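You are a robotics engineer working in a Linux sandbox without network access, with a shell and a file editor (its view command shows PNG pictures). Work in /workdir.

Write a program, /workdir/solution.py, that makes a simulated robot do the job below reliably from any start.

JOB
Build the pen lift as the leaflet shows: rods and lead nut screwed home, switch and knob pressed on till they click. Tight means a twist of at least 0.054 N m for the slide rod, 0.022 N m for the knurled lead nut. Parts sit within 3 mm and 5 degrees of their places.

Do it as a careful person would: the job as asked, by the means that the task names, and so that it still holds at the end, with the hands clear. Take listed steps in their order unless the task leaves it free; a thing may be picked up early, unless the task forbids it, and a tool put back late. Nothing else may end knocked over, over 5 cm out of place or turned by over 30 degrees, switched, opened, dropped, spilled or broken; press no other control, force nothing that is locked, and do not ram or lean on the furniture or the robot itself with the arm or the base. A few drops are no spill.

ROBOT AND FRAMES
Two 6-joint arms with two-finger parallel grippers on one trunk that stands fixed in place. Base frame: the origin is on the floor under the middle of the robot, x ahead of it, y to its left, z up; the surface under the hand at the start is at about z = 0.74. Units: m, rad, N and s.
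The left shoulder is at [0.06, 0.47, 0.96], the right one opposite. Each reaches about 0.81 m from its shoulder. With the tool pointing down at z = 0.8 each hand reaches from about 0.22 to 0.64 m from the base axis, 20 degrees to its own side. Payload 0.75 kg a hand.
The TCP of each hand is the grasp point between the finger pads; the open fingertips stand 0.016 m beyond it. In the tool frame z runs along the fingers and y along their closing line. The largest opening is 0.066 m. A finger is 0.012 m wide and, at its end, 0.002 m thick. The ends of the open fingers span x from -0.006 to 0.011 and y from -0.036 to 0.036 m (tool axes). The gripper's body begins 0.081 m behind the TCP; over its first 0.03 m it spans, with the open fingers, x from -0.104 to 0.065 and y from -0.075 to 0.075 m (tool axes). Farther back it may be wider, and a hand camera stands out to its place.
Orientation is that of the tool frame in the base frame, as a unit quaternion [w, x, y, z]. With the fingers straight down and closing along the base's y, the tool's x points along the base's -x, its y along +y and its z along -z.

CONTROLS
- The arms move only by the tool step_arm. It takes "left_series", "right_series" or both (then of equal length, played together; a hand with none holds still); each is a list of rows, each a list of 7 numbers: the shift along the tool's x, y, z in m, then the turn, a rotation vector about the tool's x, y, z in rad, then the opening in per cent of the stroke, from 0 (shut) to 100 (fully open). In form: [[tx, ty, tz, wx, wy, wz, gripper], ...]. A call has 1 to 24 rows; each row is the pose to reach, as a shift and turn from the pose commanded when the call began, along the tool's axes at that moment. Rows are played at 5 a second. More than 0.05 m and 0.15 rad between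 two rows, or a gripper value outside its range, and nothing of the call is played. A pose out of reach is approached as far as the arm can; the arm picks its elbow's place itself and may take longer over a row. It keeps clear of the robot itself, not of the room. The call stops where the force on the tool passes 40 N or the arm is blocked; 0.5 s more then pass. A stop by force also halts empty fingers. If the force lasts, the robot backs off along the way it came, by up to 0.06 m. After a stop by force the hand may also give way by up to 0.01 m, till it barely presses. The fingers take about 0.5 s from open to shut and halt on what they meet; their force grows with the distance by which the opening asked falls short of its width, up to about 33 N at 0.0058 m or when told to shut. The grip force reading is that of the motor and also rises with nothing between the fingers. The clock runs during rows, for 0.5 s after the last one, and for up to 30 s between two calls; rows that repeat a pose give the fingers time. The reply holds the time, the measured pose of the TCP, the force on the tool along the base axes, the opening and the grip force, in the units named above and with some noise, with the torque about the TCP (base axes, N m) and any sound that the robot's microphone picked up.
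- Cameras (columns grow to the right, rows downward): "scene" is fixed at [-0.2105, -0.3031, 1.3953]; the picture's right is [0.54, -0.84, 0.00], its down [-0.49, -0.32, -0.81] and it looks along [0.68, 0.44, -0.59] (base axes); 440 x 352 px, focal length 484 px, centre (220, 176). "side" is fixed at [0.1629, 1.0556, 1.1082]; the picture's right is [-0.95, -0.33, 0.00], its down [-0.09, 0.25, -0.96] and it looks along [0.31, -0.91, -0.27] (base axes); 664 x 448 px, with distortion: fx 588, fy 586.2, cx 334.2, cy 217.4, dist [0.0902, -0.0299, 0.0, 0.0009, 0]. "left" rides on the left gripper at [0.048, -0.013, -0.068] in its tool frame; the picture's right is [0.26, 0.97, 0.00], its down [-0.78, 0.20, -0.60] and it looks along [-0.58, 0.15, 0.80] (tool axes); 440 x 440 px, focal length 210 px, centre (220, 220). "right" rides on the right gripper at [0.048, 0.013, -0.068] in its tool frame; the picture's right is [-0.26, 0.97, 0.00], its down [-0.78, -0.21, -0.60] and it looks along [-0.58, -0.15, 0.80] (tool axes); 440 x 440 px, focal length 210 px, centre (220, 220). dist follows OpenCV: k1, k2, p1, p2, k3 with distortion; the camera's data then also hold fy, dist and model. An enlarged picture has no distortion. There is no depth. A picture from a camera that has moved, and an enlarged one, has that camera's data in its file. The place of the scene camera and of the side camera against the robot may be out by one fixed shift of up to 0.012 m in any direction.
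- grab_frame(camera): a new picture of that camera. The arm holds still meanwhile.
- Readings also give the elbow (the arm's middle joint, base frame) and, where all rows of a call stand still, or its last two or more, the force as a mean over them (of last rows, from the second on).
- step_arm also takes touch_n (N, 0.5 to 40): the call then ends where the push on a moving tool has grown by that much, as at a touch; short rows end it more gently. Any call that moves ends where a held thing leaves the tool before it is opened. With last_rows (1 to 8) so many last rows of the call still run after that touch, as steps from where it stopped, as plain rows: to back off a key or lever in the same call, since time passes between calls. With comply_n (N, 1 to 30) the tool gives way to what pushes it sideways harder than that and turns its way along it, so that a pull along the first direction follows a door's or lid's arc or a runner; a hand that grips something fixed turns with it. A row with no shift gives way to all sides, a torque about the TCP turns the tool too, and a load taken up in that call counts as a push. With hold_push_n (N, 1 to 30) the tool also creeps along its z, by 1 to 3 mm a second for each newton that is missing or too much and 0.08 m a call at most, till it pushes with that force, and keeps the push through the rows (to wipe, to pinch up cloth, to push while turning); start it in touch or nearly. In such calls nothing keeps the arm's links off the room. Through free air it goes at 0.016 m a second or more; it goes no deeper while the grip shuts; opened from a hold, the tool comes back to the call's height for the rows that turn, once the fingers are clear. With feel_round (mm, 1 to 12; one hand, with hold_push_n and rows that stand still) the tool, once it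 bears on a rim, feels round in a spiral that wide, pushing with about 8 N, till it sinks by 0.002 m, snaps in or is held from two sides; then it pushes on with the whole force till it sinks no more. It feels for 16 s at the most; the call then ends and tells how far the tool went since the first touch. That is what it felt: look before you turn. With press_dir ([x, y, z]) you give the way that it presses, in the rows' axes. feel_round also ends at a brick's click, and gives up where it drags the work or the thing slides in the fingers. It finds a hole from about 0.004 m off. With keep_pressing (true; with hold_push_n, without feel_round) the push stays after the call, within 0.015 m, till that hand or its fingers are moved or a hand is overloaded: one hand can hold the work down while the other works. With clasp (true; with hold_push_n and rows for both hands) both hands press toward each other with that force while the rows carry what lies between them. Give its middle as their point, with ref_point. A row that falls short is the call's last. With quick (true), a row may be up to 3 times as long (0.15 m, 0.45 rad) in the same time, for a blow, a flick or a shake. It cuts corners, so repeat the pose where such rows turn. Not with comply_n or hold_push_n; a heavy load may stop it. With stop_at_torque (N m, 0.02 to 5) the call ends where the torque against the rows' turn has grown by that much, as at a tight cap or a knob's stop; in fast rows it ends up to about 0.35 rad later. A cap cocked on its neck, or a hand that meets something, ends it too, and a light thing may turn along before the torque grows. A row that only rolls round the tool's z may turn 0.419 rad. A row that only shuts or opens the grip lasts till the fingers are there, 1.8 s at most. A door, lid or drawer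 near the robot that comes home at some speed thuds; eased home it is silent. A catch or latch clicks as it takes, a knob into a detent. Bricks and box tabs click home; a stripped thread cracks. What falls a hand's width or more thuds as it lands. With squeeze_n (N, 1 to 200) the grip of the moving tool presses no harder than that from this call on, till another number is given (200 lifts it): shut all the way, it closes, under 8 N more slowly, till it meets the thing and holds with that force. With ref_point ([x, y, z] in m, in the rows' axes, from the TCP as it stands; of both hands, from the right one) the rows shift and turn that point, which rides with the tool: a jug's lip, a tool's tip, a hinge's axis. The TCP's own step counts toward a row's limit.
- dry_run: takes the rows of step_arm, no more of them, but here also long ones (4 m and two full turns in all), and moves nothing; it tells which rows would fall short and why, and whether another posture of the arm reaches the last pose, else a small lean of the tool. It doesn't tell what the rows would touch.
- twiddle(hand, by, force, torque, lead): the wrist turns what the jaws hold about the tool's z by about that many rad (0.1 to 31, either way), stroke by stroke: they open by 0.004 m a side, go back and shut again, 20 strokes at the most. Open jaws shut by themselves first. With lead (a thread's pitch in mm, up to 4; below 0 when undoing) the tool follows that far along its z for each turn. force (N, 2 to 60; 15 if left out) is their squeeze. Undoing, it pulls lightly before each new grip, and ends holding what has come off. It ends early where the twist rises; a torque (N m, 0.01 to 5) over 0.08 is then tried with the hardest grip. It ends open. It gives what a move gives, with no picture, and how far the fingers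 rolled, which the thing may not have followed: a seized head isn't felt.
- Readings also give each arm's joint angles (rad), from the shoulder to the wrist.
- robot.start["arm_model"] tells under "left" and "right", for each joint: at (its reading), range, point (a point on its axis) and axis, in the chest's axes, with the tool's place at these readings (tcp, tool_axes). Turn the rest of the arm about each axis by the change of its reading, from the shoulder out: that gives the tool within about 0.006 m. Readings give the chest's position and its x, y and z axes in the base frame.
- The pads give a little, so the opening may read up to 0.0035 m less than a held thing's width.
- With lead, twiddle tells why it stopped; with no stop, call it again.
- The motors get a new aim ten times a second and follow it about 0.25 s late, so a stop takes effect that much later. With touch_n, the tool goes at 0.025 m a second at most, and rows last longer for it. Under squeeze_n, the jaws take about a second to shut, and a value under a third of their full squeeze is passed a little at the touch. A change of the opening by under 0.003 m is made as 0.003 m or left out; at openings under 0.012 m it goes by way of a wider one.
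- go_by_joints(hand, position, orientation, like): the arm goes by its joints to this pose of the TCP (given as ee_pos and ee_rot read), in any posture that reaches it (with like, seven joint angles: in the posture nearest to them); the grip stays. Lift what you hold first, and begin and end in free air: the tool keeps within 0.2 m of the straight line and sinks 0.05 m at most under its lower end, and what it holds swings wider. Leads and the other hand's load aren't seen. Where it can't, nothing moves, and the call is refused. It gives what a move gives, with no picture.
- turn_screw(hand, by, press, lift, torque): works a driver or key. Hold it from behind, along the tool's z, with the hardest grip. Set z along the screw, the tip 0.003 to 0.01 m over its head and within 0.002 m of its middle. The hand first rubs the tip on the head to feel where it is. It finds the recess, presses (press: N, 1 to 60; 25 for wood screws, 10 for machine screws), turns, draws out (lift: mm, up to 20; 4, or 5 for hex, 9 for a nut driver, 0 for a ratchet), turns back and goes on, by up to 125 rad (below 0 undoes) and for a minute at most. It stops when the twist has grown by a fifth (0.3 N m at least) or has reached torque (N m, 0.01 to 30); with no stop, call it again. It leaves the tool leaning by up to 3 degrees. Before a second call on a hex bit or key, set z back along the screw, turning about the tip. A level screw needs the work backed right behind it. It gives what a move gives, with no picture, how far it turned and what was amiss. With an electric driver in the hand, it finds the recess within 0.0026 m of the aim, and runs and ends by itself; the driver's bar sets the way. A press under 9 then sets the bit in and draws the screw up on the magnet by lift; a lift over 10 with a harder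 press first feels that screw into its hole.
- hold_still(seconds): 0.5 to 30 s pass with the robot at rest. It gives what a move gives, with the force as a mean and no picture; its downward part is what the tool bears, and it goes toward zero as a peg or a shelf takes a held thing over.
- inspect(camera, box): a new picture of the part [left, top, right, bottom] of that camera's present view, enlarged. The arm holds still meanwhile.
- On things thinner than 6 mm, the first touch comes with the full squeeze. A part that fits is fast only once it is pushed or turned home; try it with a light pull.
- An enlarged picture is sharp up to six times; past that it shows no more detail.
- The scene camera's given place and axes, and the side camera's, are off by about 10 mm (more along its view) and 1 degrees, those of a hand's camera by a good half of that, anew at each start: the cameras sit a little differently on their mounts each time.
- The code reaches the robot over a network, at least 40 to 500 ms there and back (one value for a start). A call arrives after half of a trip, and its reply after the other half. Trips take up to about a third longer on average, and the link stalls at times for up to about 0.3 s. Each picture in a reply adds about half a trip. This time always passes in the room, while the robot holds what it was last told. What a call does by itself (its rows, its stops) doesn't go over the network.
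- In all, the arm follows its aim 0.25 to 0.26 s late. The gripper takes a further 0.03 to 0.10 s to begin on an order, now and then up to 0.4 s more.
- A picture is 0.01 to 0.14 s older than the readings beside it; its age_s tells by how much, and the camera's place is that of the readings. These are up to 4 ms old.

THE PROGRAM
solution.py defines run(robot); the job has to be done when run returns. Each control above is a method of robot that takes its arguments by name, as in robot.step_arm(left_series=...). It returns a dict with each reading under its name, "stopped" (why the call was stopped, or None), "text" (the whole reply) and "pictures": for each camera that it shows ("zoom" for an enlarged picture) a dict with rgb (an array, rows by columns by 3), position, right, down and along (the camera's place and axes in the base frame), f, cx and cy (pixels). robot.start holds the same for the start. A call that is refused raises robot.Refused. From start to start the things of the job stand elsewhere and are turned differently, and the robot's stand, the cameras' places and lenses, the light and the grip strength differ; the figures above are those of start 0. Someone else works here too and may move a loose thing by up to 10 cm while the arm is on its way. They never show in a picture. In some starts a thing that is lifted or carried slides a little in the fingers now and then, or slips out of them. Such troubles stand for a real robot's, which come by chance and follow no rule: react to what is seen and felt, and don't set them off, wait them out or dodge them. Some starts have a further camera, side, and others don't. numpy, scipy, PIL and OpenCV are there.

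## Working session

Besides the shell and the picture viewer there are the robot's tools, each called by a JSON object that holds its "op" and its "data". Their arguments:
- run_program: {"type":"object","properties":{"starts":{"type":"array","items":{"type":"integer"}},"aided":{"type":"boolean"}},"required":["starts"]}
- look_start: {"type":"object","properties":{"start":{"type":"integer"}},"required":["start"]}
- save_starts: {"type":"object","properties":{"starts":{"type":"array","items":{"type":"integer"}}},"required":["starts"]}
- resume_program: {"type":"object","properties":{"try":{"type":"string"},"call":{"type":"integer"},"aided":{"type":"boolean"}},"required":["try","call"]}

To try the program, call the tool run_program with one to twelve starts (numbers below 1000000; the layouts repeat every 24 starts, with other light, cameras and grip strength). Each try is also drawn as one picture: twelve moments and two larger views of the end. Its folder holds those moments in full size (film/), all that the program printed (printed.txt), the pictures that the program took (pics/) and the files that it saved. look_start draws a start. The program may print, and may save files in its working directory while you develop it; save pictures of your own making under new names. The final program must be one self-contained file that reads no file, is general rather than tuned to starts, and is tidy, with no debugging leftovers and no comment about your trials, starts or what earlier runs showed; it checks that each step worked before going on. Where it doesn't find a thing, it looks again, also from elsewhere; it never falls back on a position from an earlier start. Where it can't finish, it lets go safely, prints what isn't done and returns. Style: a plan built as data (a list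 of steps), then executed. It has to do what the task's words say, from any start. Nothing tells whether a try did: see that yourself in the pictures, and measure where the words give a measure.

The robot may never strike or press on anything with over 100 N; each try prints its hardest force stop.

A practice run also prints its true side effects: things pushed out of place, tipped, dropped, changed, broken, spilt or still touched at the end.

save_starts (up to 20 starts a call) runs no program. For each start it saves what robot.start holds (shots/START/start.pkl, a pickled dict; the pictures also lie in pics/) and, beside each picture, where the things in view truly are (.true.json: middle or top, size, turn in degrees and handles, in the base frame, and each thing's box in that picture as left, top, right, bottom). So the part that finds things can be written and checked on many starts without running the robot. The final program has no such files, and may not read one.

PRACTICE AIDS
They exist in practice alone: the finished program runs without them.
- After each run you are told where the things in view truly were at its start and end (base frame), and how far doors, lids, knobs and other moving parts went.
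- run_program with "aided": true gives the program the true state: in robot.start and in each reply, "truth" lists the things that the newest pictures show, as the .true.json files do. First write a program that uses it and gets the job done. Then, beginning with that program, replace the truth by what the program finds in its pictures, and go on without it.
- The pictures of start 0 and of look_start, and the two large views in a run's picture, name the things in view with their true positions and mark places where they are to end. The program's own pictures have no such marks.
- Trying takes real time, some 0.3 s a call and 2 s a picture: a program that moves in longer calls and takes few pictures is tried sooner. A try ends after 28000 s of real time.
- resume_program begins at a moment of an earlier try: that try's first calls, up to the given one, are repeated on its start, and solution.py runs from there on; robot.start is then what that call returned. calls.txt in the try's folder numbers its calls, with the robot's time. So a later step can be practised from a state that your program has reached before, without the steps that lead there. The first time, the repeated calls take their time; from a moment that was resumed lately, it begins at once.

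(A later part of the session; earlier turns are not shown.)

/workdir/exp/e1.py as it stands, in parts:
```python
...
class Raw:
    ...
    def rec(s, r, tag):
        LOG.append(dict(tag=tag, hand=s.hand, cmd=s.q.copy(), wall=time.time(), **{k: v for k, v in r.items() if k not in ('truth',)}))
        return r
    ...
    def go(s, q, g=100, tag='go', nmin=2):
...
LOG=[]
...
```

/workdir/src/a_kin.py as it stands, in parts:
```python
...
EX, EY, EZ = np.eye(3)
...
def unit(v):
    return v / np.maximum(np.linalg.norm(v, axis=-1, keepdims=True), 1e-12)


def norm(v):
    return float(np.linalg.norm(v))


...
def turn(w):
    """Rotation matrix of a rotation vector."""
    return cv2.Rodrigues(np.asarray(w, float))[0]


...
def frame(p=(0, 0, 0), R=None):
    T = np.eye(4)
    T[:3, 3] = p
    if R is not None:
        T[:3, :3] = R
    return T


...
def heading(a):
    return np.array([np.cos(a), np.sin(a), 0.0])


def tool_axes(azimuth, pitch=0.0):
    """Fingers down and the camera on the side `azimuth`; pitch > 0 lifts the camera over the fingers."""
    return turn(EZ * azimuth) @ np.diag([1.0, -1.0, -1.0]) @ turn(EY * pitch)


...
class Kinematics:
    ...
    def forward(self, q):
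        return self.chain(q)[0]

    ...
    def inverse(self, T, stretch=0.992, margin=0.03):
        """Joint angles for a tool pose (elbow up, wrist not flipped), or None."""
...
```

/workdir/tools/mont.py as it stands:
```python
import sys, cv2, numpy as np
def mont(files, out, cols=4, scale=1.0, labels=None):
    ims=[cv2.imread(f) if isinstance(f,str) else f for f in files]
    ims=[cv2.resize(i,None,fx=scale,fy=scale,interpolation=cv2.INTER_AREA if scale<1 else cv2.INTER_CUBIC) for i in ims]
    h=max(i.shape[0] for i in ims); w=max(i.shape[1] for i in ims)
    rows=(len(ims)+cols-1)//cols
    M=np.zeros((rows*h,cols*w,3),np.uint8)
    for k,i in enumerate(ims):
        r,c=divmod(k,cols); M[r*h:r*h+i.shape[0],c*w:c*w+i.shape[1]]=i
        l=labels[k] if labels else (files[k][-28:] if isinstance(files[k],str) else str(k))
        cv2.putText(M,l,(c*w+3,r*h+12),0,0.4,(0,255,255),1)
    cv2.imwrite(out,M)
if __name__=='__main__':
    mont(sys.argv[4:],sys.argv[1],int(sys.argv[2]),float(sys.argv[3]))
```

View /workdir/view/m.png

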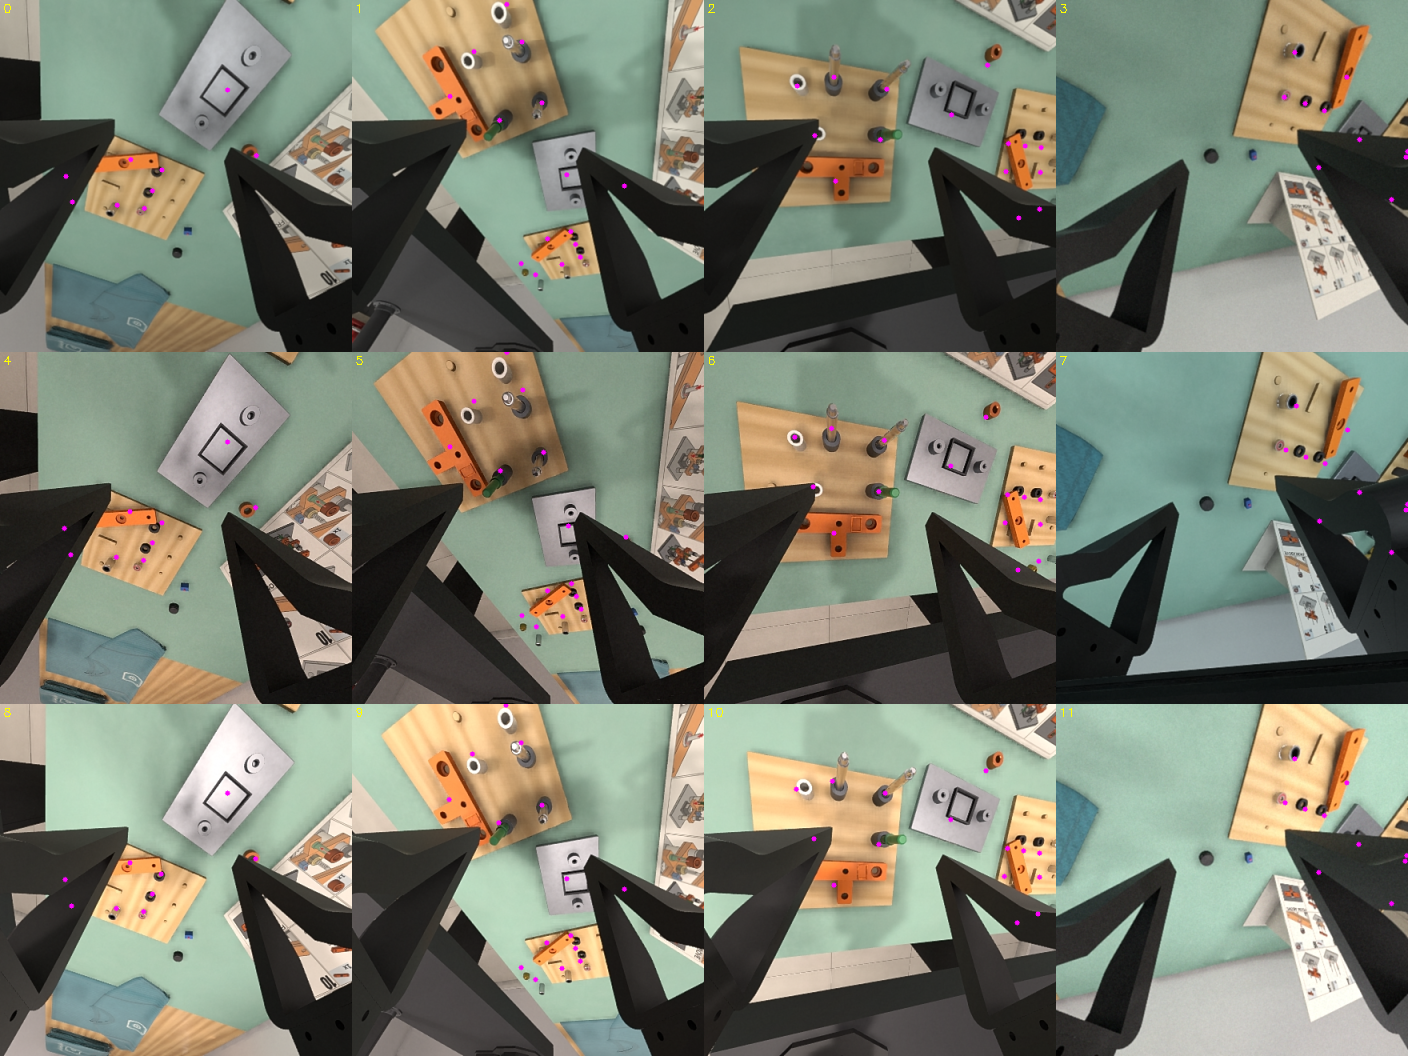

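```bash
cd /workdir; sed -n '1,/^LOG=/p' exp/e1.py > exp/raw.py; cat > exp/e2.py <<'E'
def px(p, X):
    x=np.array([p['right'],p['down'],p['along']])@(np.array(X)-p['position']); return np.array([x[0]/x[2]*p['f']+p['cx'],x[1]/x[2]*p['f']+p['cy']]),x[2]
def back(p,uv,z):
    d=p['right']*(uv[0]-p['cx'])/p['f']+p['down']*(uv[1]-p['cy'])/p['f']+p['along']; return p['position']+d*(z-p['position'][2])/d[2]
def box(c,s,W=440,H=440):
    s=min(max(s,74),min(W,H)); x=np.clip(c[0]-s/2,0,W-s); y=np.clip(c[1]-s/2,0,H-s); return [int(x),int(y),int(x)+int(s),int(y)+int(s)]
def run(robot):
    A={h:Raw(robot,h) for h in ('left','right')}
    T=list(robot.start['truth']); sc=robot.start['pictures']['scene']
    T+=[dict(name='switch',centre=back(sc,(333,206),0.75),size=[.02,.02,.02],foot_top_z=[.74,.76]),dict(name='knob',centre=back(sc,(376,218),0.75),size=[.025,.025,.02],foot_top_z=[.74,.76])]
    try:
      for h,o,sg,names in (('left','right',1,('weight','base','carriage','sleeve','plotter','rod','motor')),('right','left',-1,('bridge','bumper','red-','linear','nut','switch','knob'))):
        A[o].go(A[o].k.inverse(frame([0.3,-sg*0.6,1.05],tool_axes(np.pi))))
        a=A[h]
        if h=='left':
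            sd=robot.start['pictures']['side']
            P=np.array([0.38,0.43,0.93])
            for az,g in ((np.pi+0.33,100),(np.pi/2+0.33,100),(np.pi/2+0.33,30),(np.pi*1.5+0.33,0)):
                a.go(a.k.inverse(frame(P,tool_axes(az))),g=g,nmin=6)
                c,z=px(sd,P+EZ*0.08); a.rec(robot.inspect(camera='side',box=box(c,250,664,448)),'grip')
                a.rec(robot.grab_frame(camera=h),'gripown')
        for n in names:
            t=[t for t in T if n in t['name']][-1]
            P=np.array(t['centre']); out=np.arctan2(*(P-a.k.shoulder)[1::-1])
            top=t['foot_top_z'][1]
            H=0.91-P[2] if n in ('carriage','sleeve','plotter','rod') else 0.115 if n=='motor' else 0.1 if n=='base' else 0.055
            for daz in (-2.6,-1.3,0,1.3,2.6):
                for lean in np.arange(0.25 if n in('motor','rod','plotter') else 0,0.8,0.05):
                    R=turn(-heading(out+np.pi/2)*lean)@tool_axes(out+np.pi+daz)
                    q=a.k.inverse(frame(P+EZ*(H+0.01)-heading(out)*H*np.tan(lean),R),stretch=0.98)
                    if q is not None: break
                if q is None: continue
                if daz==-2.6:
                    for TT in (a.k.forward(a.q),a.k.forward(q)):
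                        for back_ in np.arange(0,0.2,0.01):
                            qq=a.k.inverse(frame([*(TT[:2,3]-back_*unit(TT[:2,3]-a.k.shoulder[:2])),0.96],TT[:3,:3]))
                            if qq is not None: a.go(qq); break
                a.go(q)
                r=a.rec(robot.grab_frame(camera=h),'wide '+n)
                c,z=px(r['pictures'][h],P)
                a.rec(robot.inspect(camera=h,box=box(c,norm(t['size'])*210/z+45)),'zoom '+n)
    finally:
        pickle.dump(dict(log=LOG,start=robot.start),open('log.pkl','wb'))
E
cat src/a_kin.py exp/raw.py exp/e2.py > solution.py
```

```text
(no output)
```

{"op": "run_program", "data": {"starts": [0], "aided": true}}

```text
start 0: the program ran to its end; ended at 482 s after 299 calls; force stops 0; side effects: none; picture: runs/006_start0/film.png
truly, at the start (base frame, m): pen lift base middle [0.507, 0.233, 0.755], turned -102.0 degrees; lead screw motor middle [0.67, 0.546, 0.817], turned -27.0 degrees; pen carriage middle [0.373, 0.44, 0.759], turned -90.0 degrees; stop sleeve middle [0.504, 0.496, 0.766], turned -147.0 degrees; linear bearing middle [0.298, -0.144, 0.754], turned -13.0 degrees; rubber bumper middle [0.47, 0.058, 0.754], turned -90.0 degrees; stop sleeve middle [0.443, 0.473, 0.766], turned -90.0 degrees; linear bearing middle [0.409, -0.076, 0.763], turned 63.0 degrees; rubber bumper middle [0.47, 0.0, 0.754], turned -90.0 degrees; top bridge middle [0.406, 0.055, 0.763], turned -153.0 degrees; red-sealed bearing middle [0.47, -0.056, 0.758], turned -90.0 degrees; plotter pen middle [0.447, 0.386, 0.803], turned -90.0 degrees; copper pen weight middle [0.609, 0.165, 0.747], turned -172.0 degrees; slide rod middle [0.511, 0.453, 0.81], turned -90.0 degrees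; slide rod middle [0.511, 0.388, 0.81], turned -90.0 degrees; knurled lead nut middle [0.272, -0.073, 0.748], turned 53.0 degrees
truly, at the end (base frame, m): pen lift base middle [0.507, 0.233, 0.755], turned -102.0 degrees; lead screw motor middle [0.67, 0.546, 0.817], turned -27.0 degrees; pen carriage middle [0.373, 0.44, 0.759], turned -90.0 degrees; stop sleeve middle [0.504, 0.496, 0.766], turned -147.0 degrees; linear bearing middle [0.298, -0.144, 0.754], turned -13.0 degrees; rubber bumper middle [0.47, 0.058, 0.754], turned -90.0 degrees; stop sleeve middle [0.443, 0.473, 0.766], turned -90.0 degrees; linear bearing middle [0.409, -0.076, 0.763], turned 63.0 degrees; rubber bumper middle [0.47, 0.0, 0.754], turned -90.0 degrees; top bridge middle [0.406, 0.055, 0.763], turned -153.0 degrees; red-sealed bearing middle [0.47, -0.056, 0.758], turned -90.0 degrees; plotter pen middle [0.447, 0.386, 0.803], turned -90.0 degrees; copper pen weight middle [0.591, 0.23, 0.747], turned -176.0 degrees; slide rod middle [0.511, 0.453, 0.81], turned -90.0 degrees; slide rod middle [0.511, 0.388, 0.81], turned -90.0 degrees; knurled lead nut middle [0.272, -0.073, 0.748], turned 53.0 degrees
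```

```bash
cd /workdir; cat > tools/tag.py <<'E'
import sys,pickle
sys.path.insert(0,'/workdir/tools')
from mont import mont
L=pickle.load(open(sys.argv[1]+'/log.pkl','rb'))['log']
S=[(i,r) for i,r in enumerate(L) if r['tag'] in sys.argv[4:] or str(i) in sys.argv[4:]]
mont([list(r['pictures'].values())[0]['rgb'][:,:,::-1].copy() for i,r in S],'view/m.png',int(sys.argv[2]),float(sys.argv[3]),['%d %s'%(i,r['tag']) for i,r in S])
E
python3 tools/tag.py runs/006_start0 4 1 grip gripown
```

```text
(no output)
```

View /workdir/view/m.png

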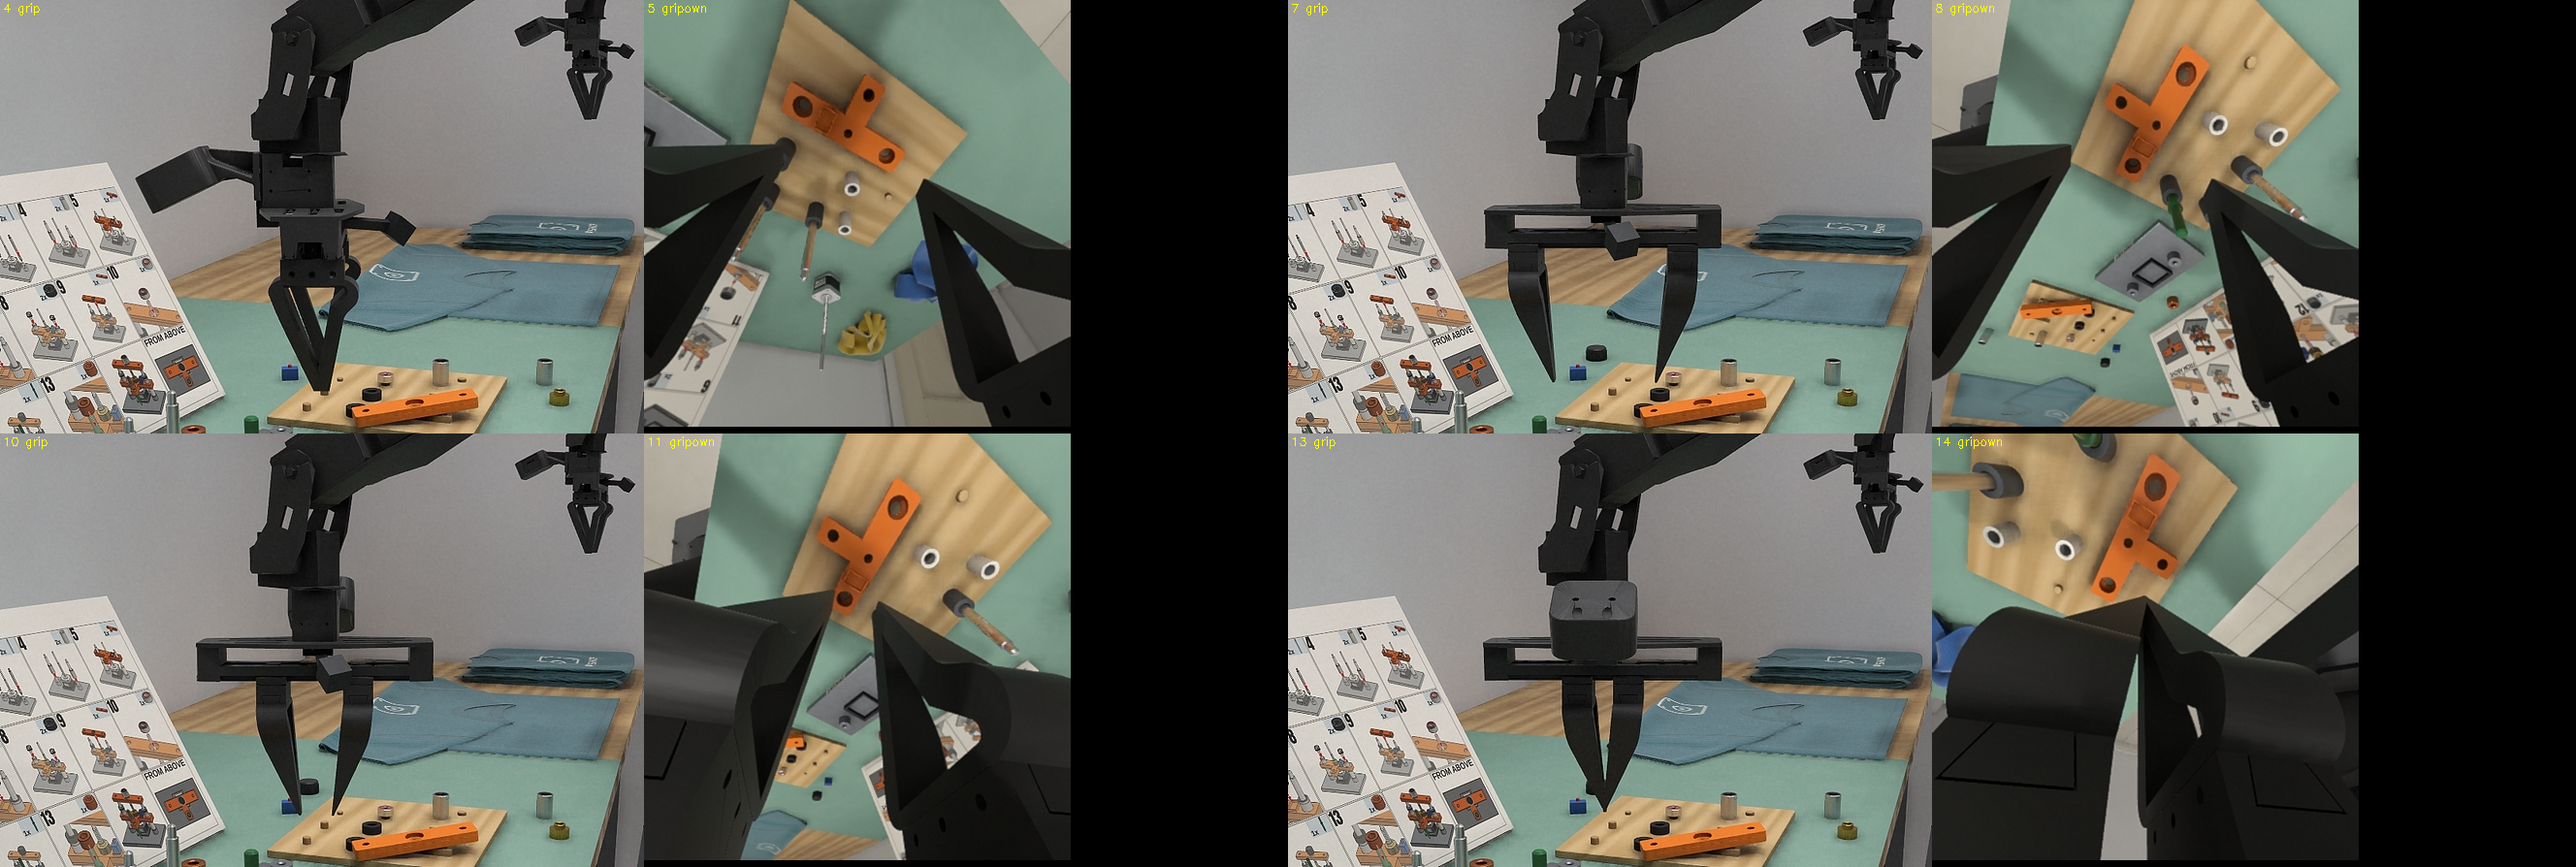

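```bash
cd /workdir; python3 - <<'E'
import pickle
L=pickle.load(open('runs/006_start0/log.pkl','rb'))['log']
import collections
d=collections.defaultdict(list)
for i,r in enumerate(L):
    if r['tag'].startswith('zoom'): d[r['tag']].append(i)
print(dict(d))
E
python3 tools/tag.py runs/006_start0 5 0.9 "zoom base" "zoom carriage" "zoom motor" "zoom rod"
```

```text
{'zoom weight': [19, 22, 25, 28, 31], 'zoom base': [36, 39, 42, 45, 48], 'zoom carriage': [53, 56, 59, 62, 65], 'zoom sleeve': [70, 73, 76, 79, 82], 'zoom plotter': [87, 90, 93, 96, 99], 'zoom rod': [104, 107, 110, 113, 116], 'zoom motor': [121, 124, 127, 130, 133], 'zoom bridge': [139, 142, 145, 148, 151], 'zoom bumper': [156, 159, 162, 165, 168], 'zoom red-': [173, 176, 179, 182, 185], 'zoom linear': [190, 193, 196, 199, 202], 'zoom nut': [207, 210, 213, 216, 219], 'zoom switch': [224, 227, 230, 233, 236], 'zoom knob': [241, 244, 247, 250, 253]}
```

View /workdir/view/m.png

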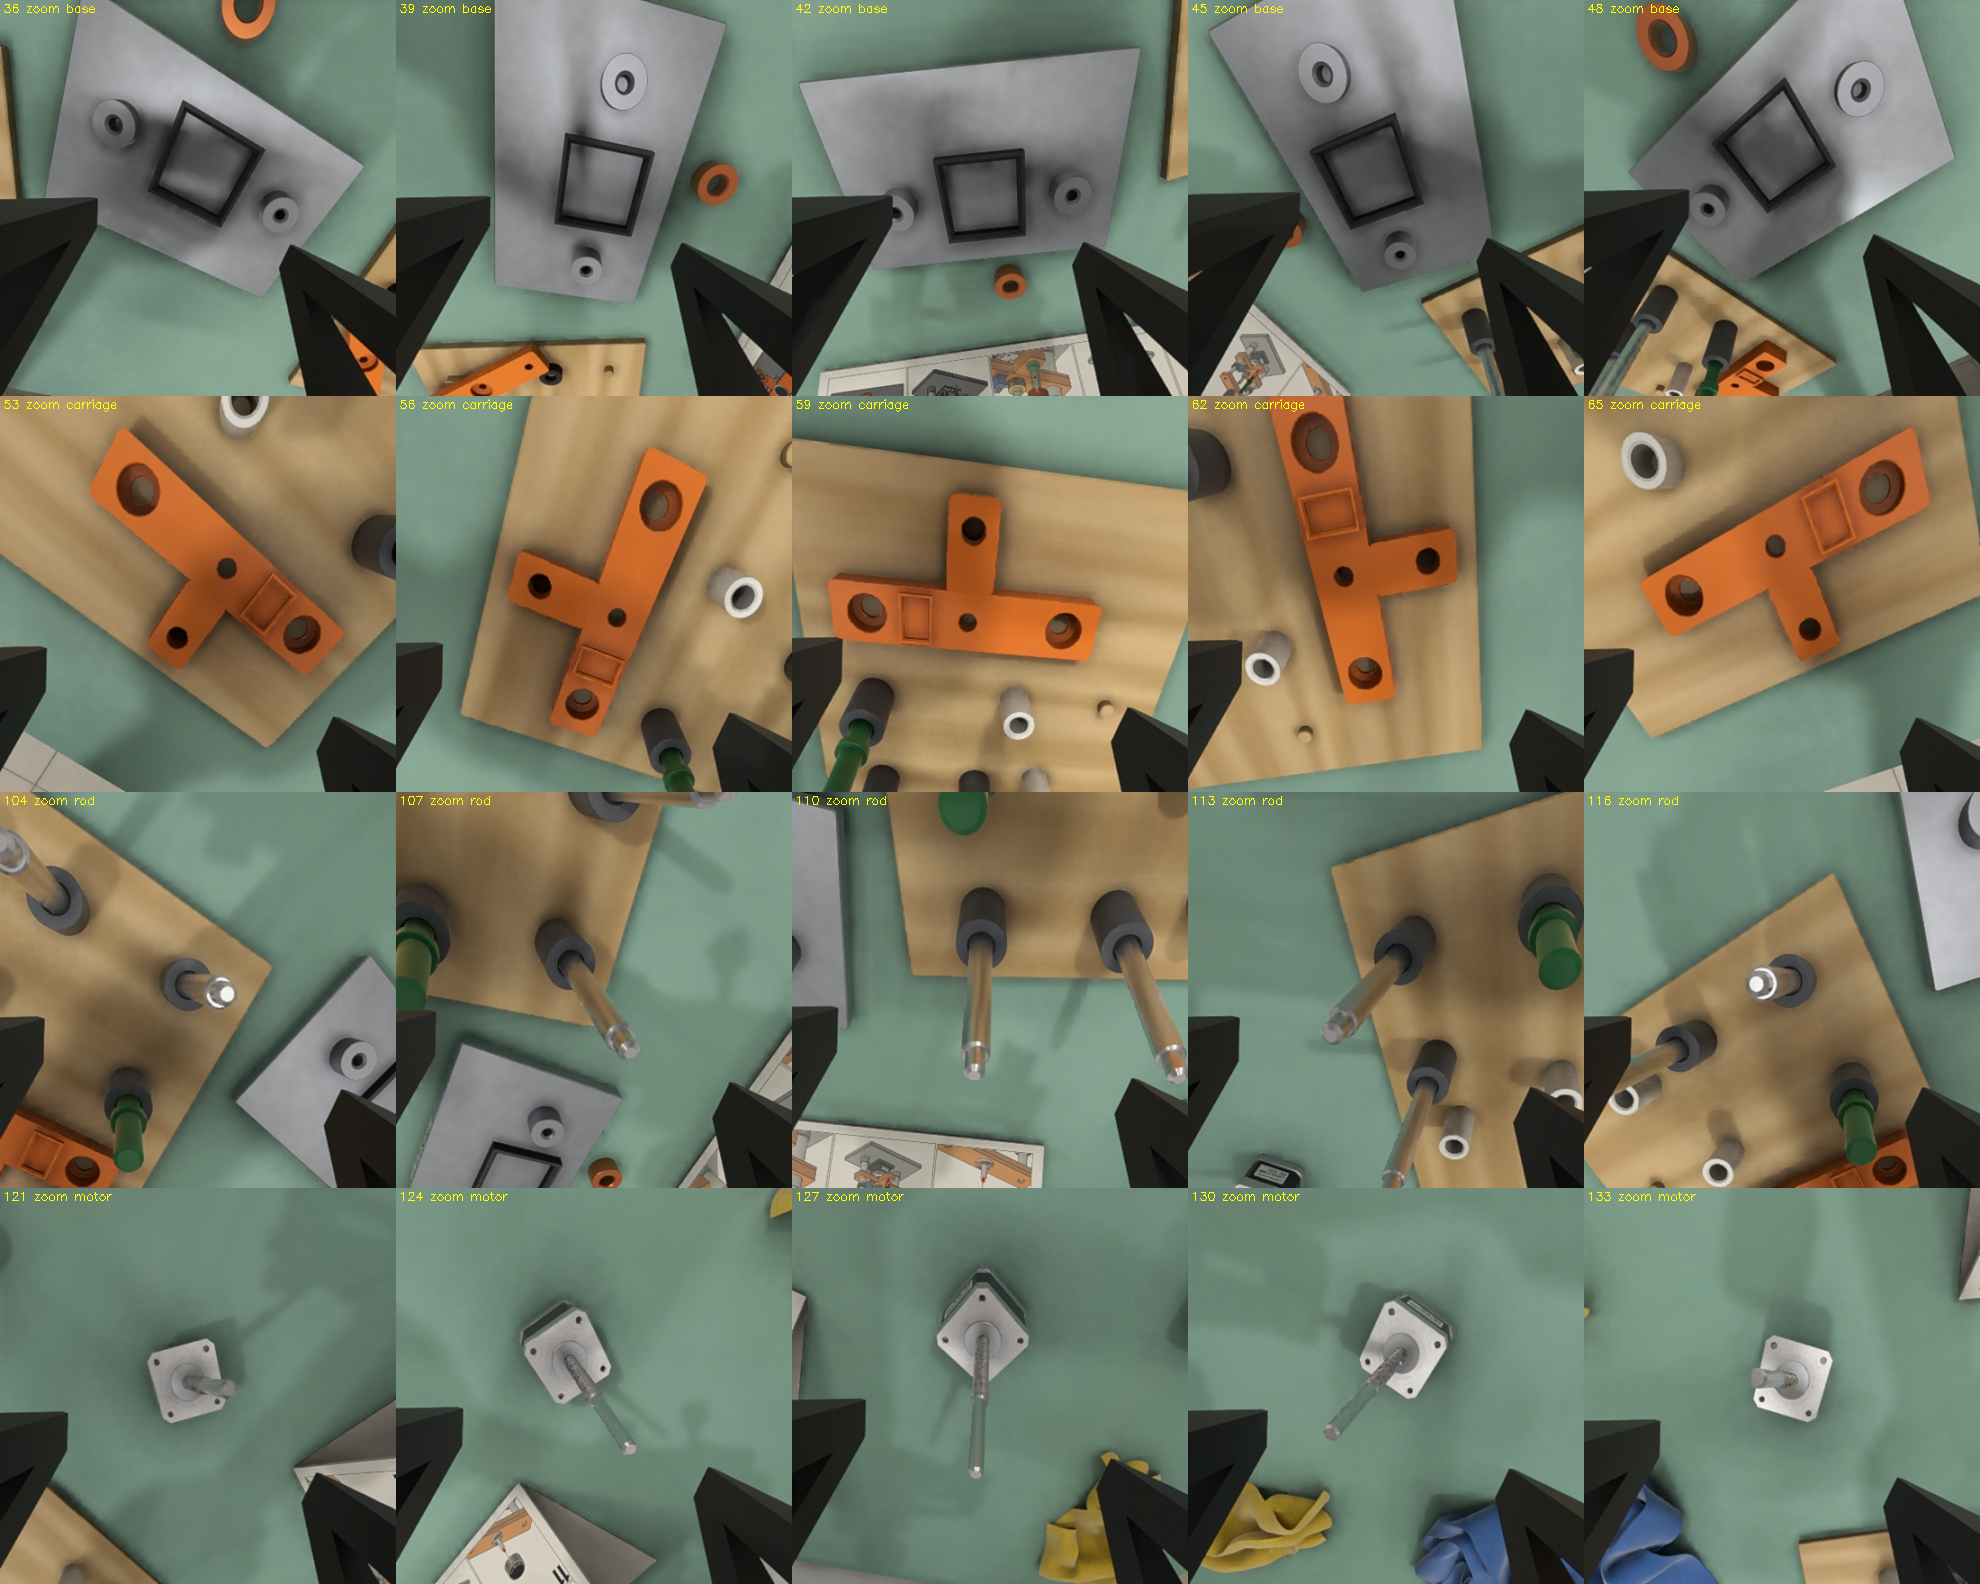

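```bash
cd /workdir; python3 tools/tag.py runs/006_start0 6 0.72 139 145 151 156 162 168 173 179 185 190 196 202 207 213 219 224 230 236 241 247 253 19 70 93
```

```text
(no output)
```

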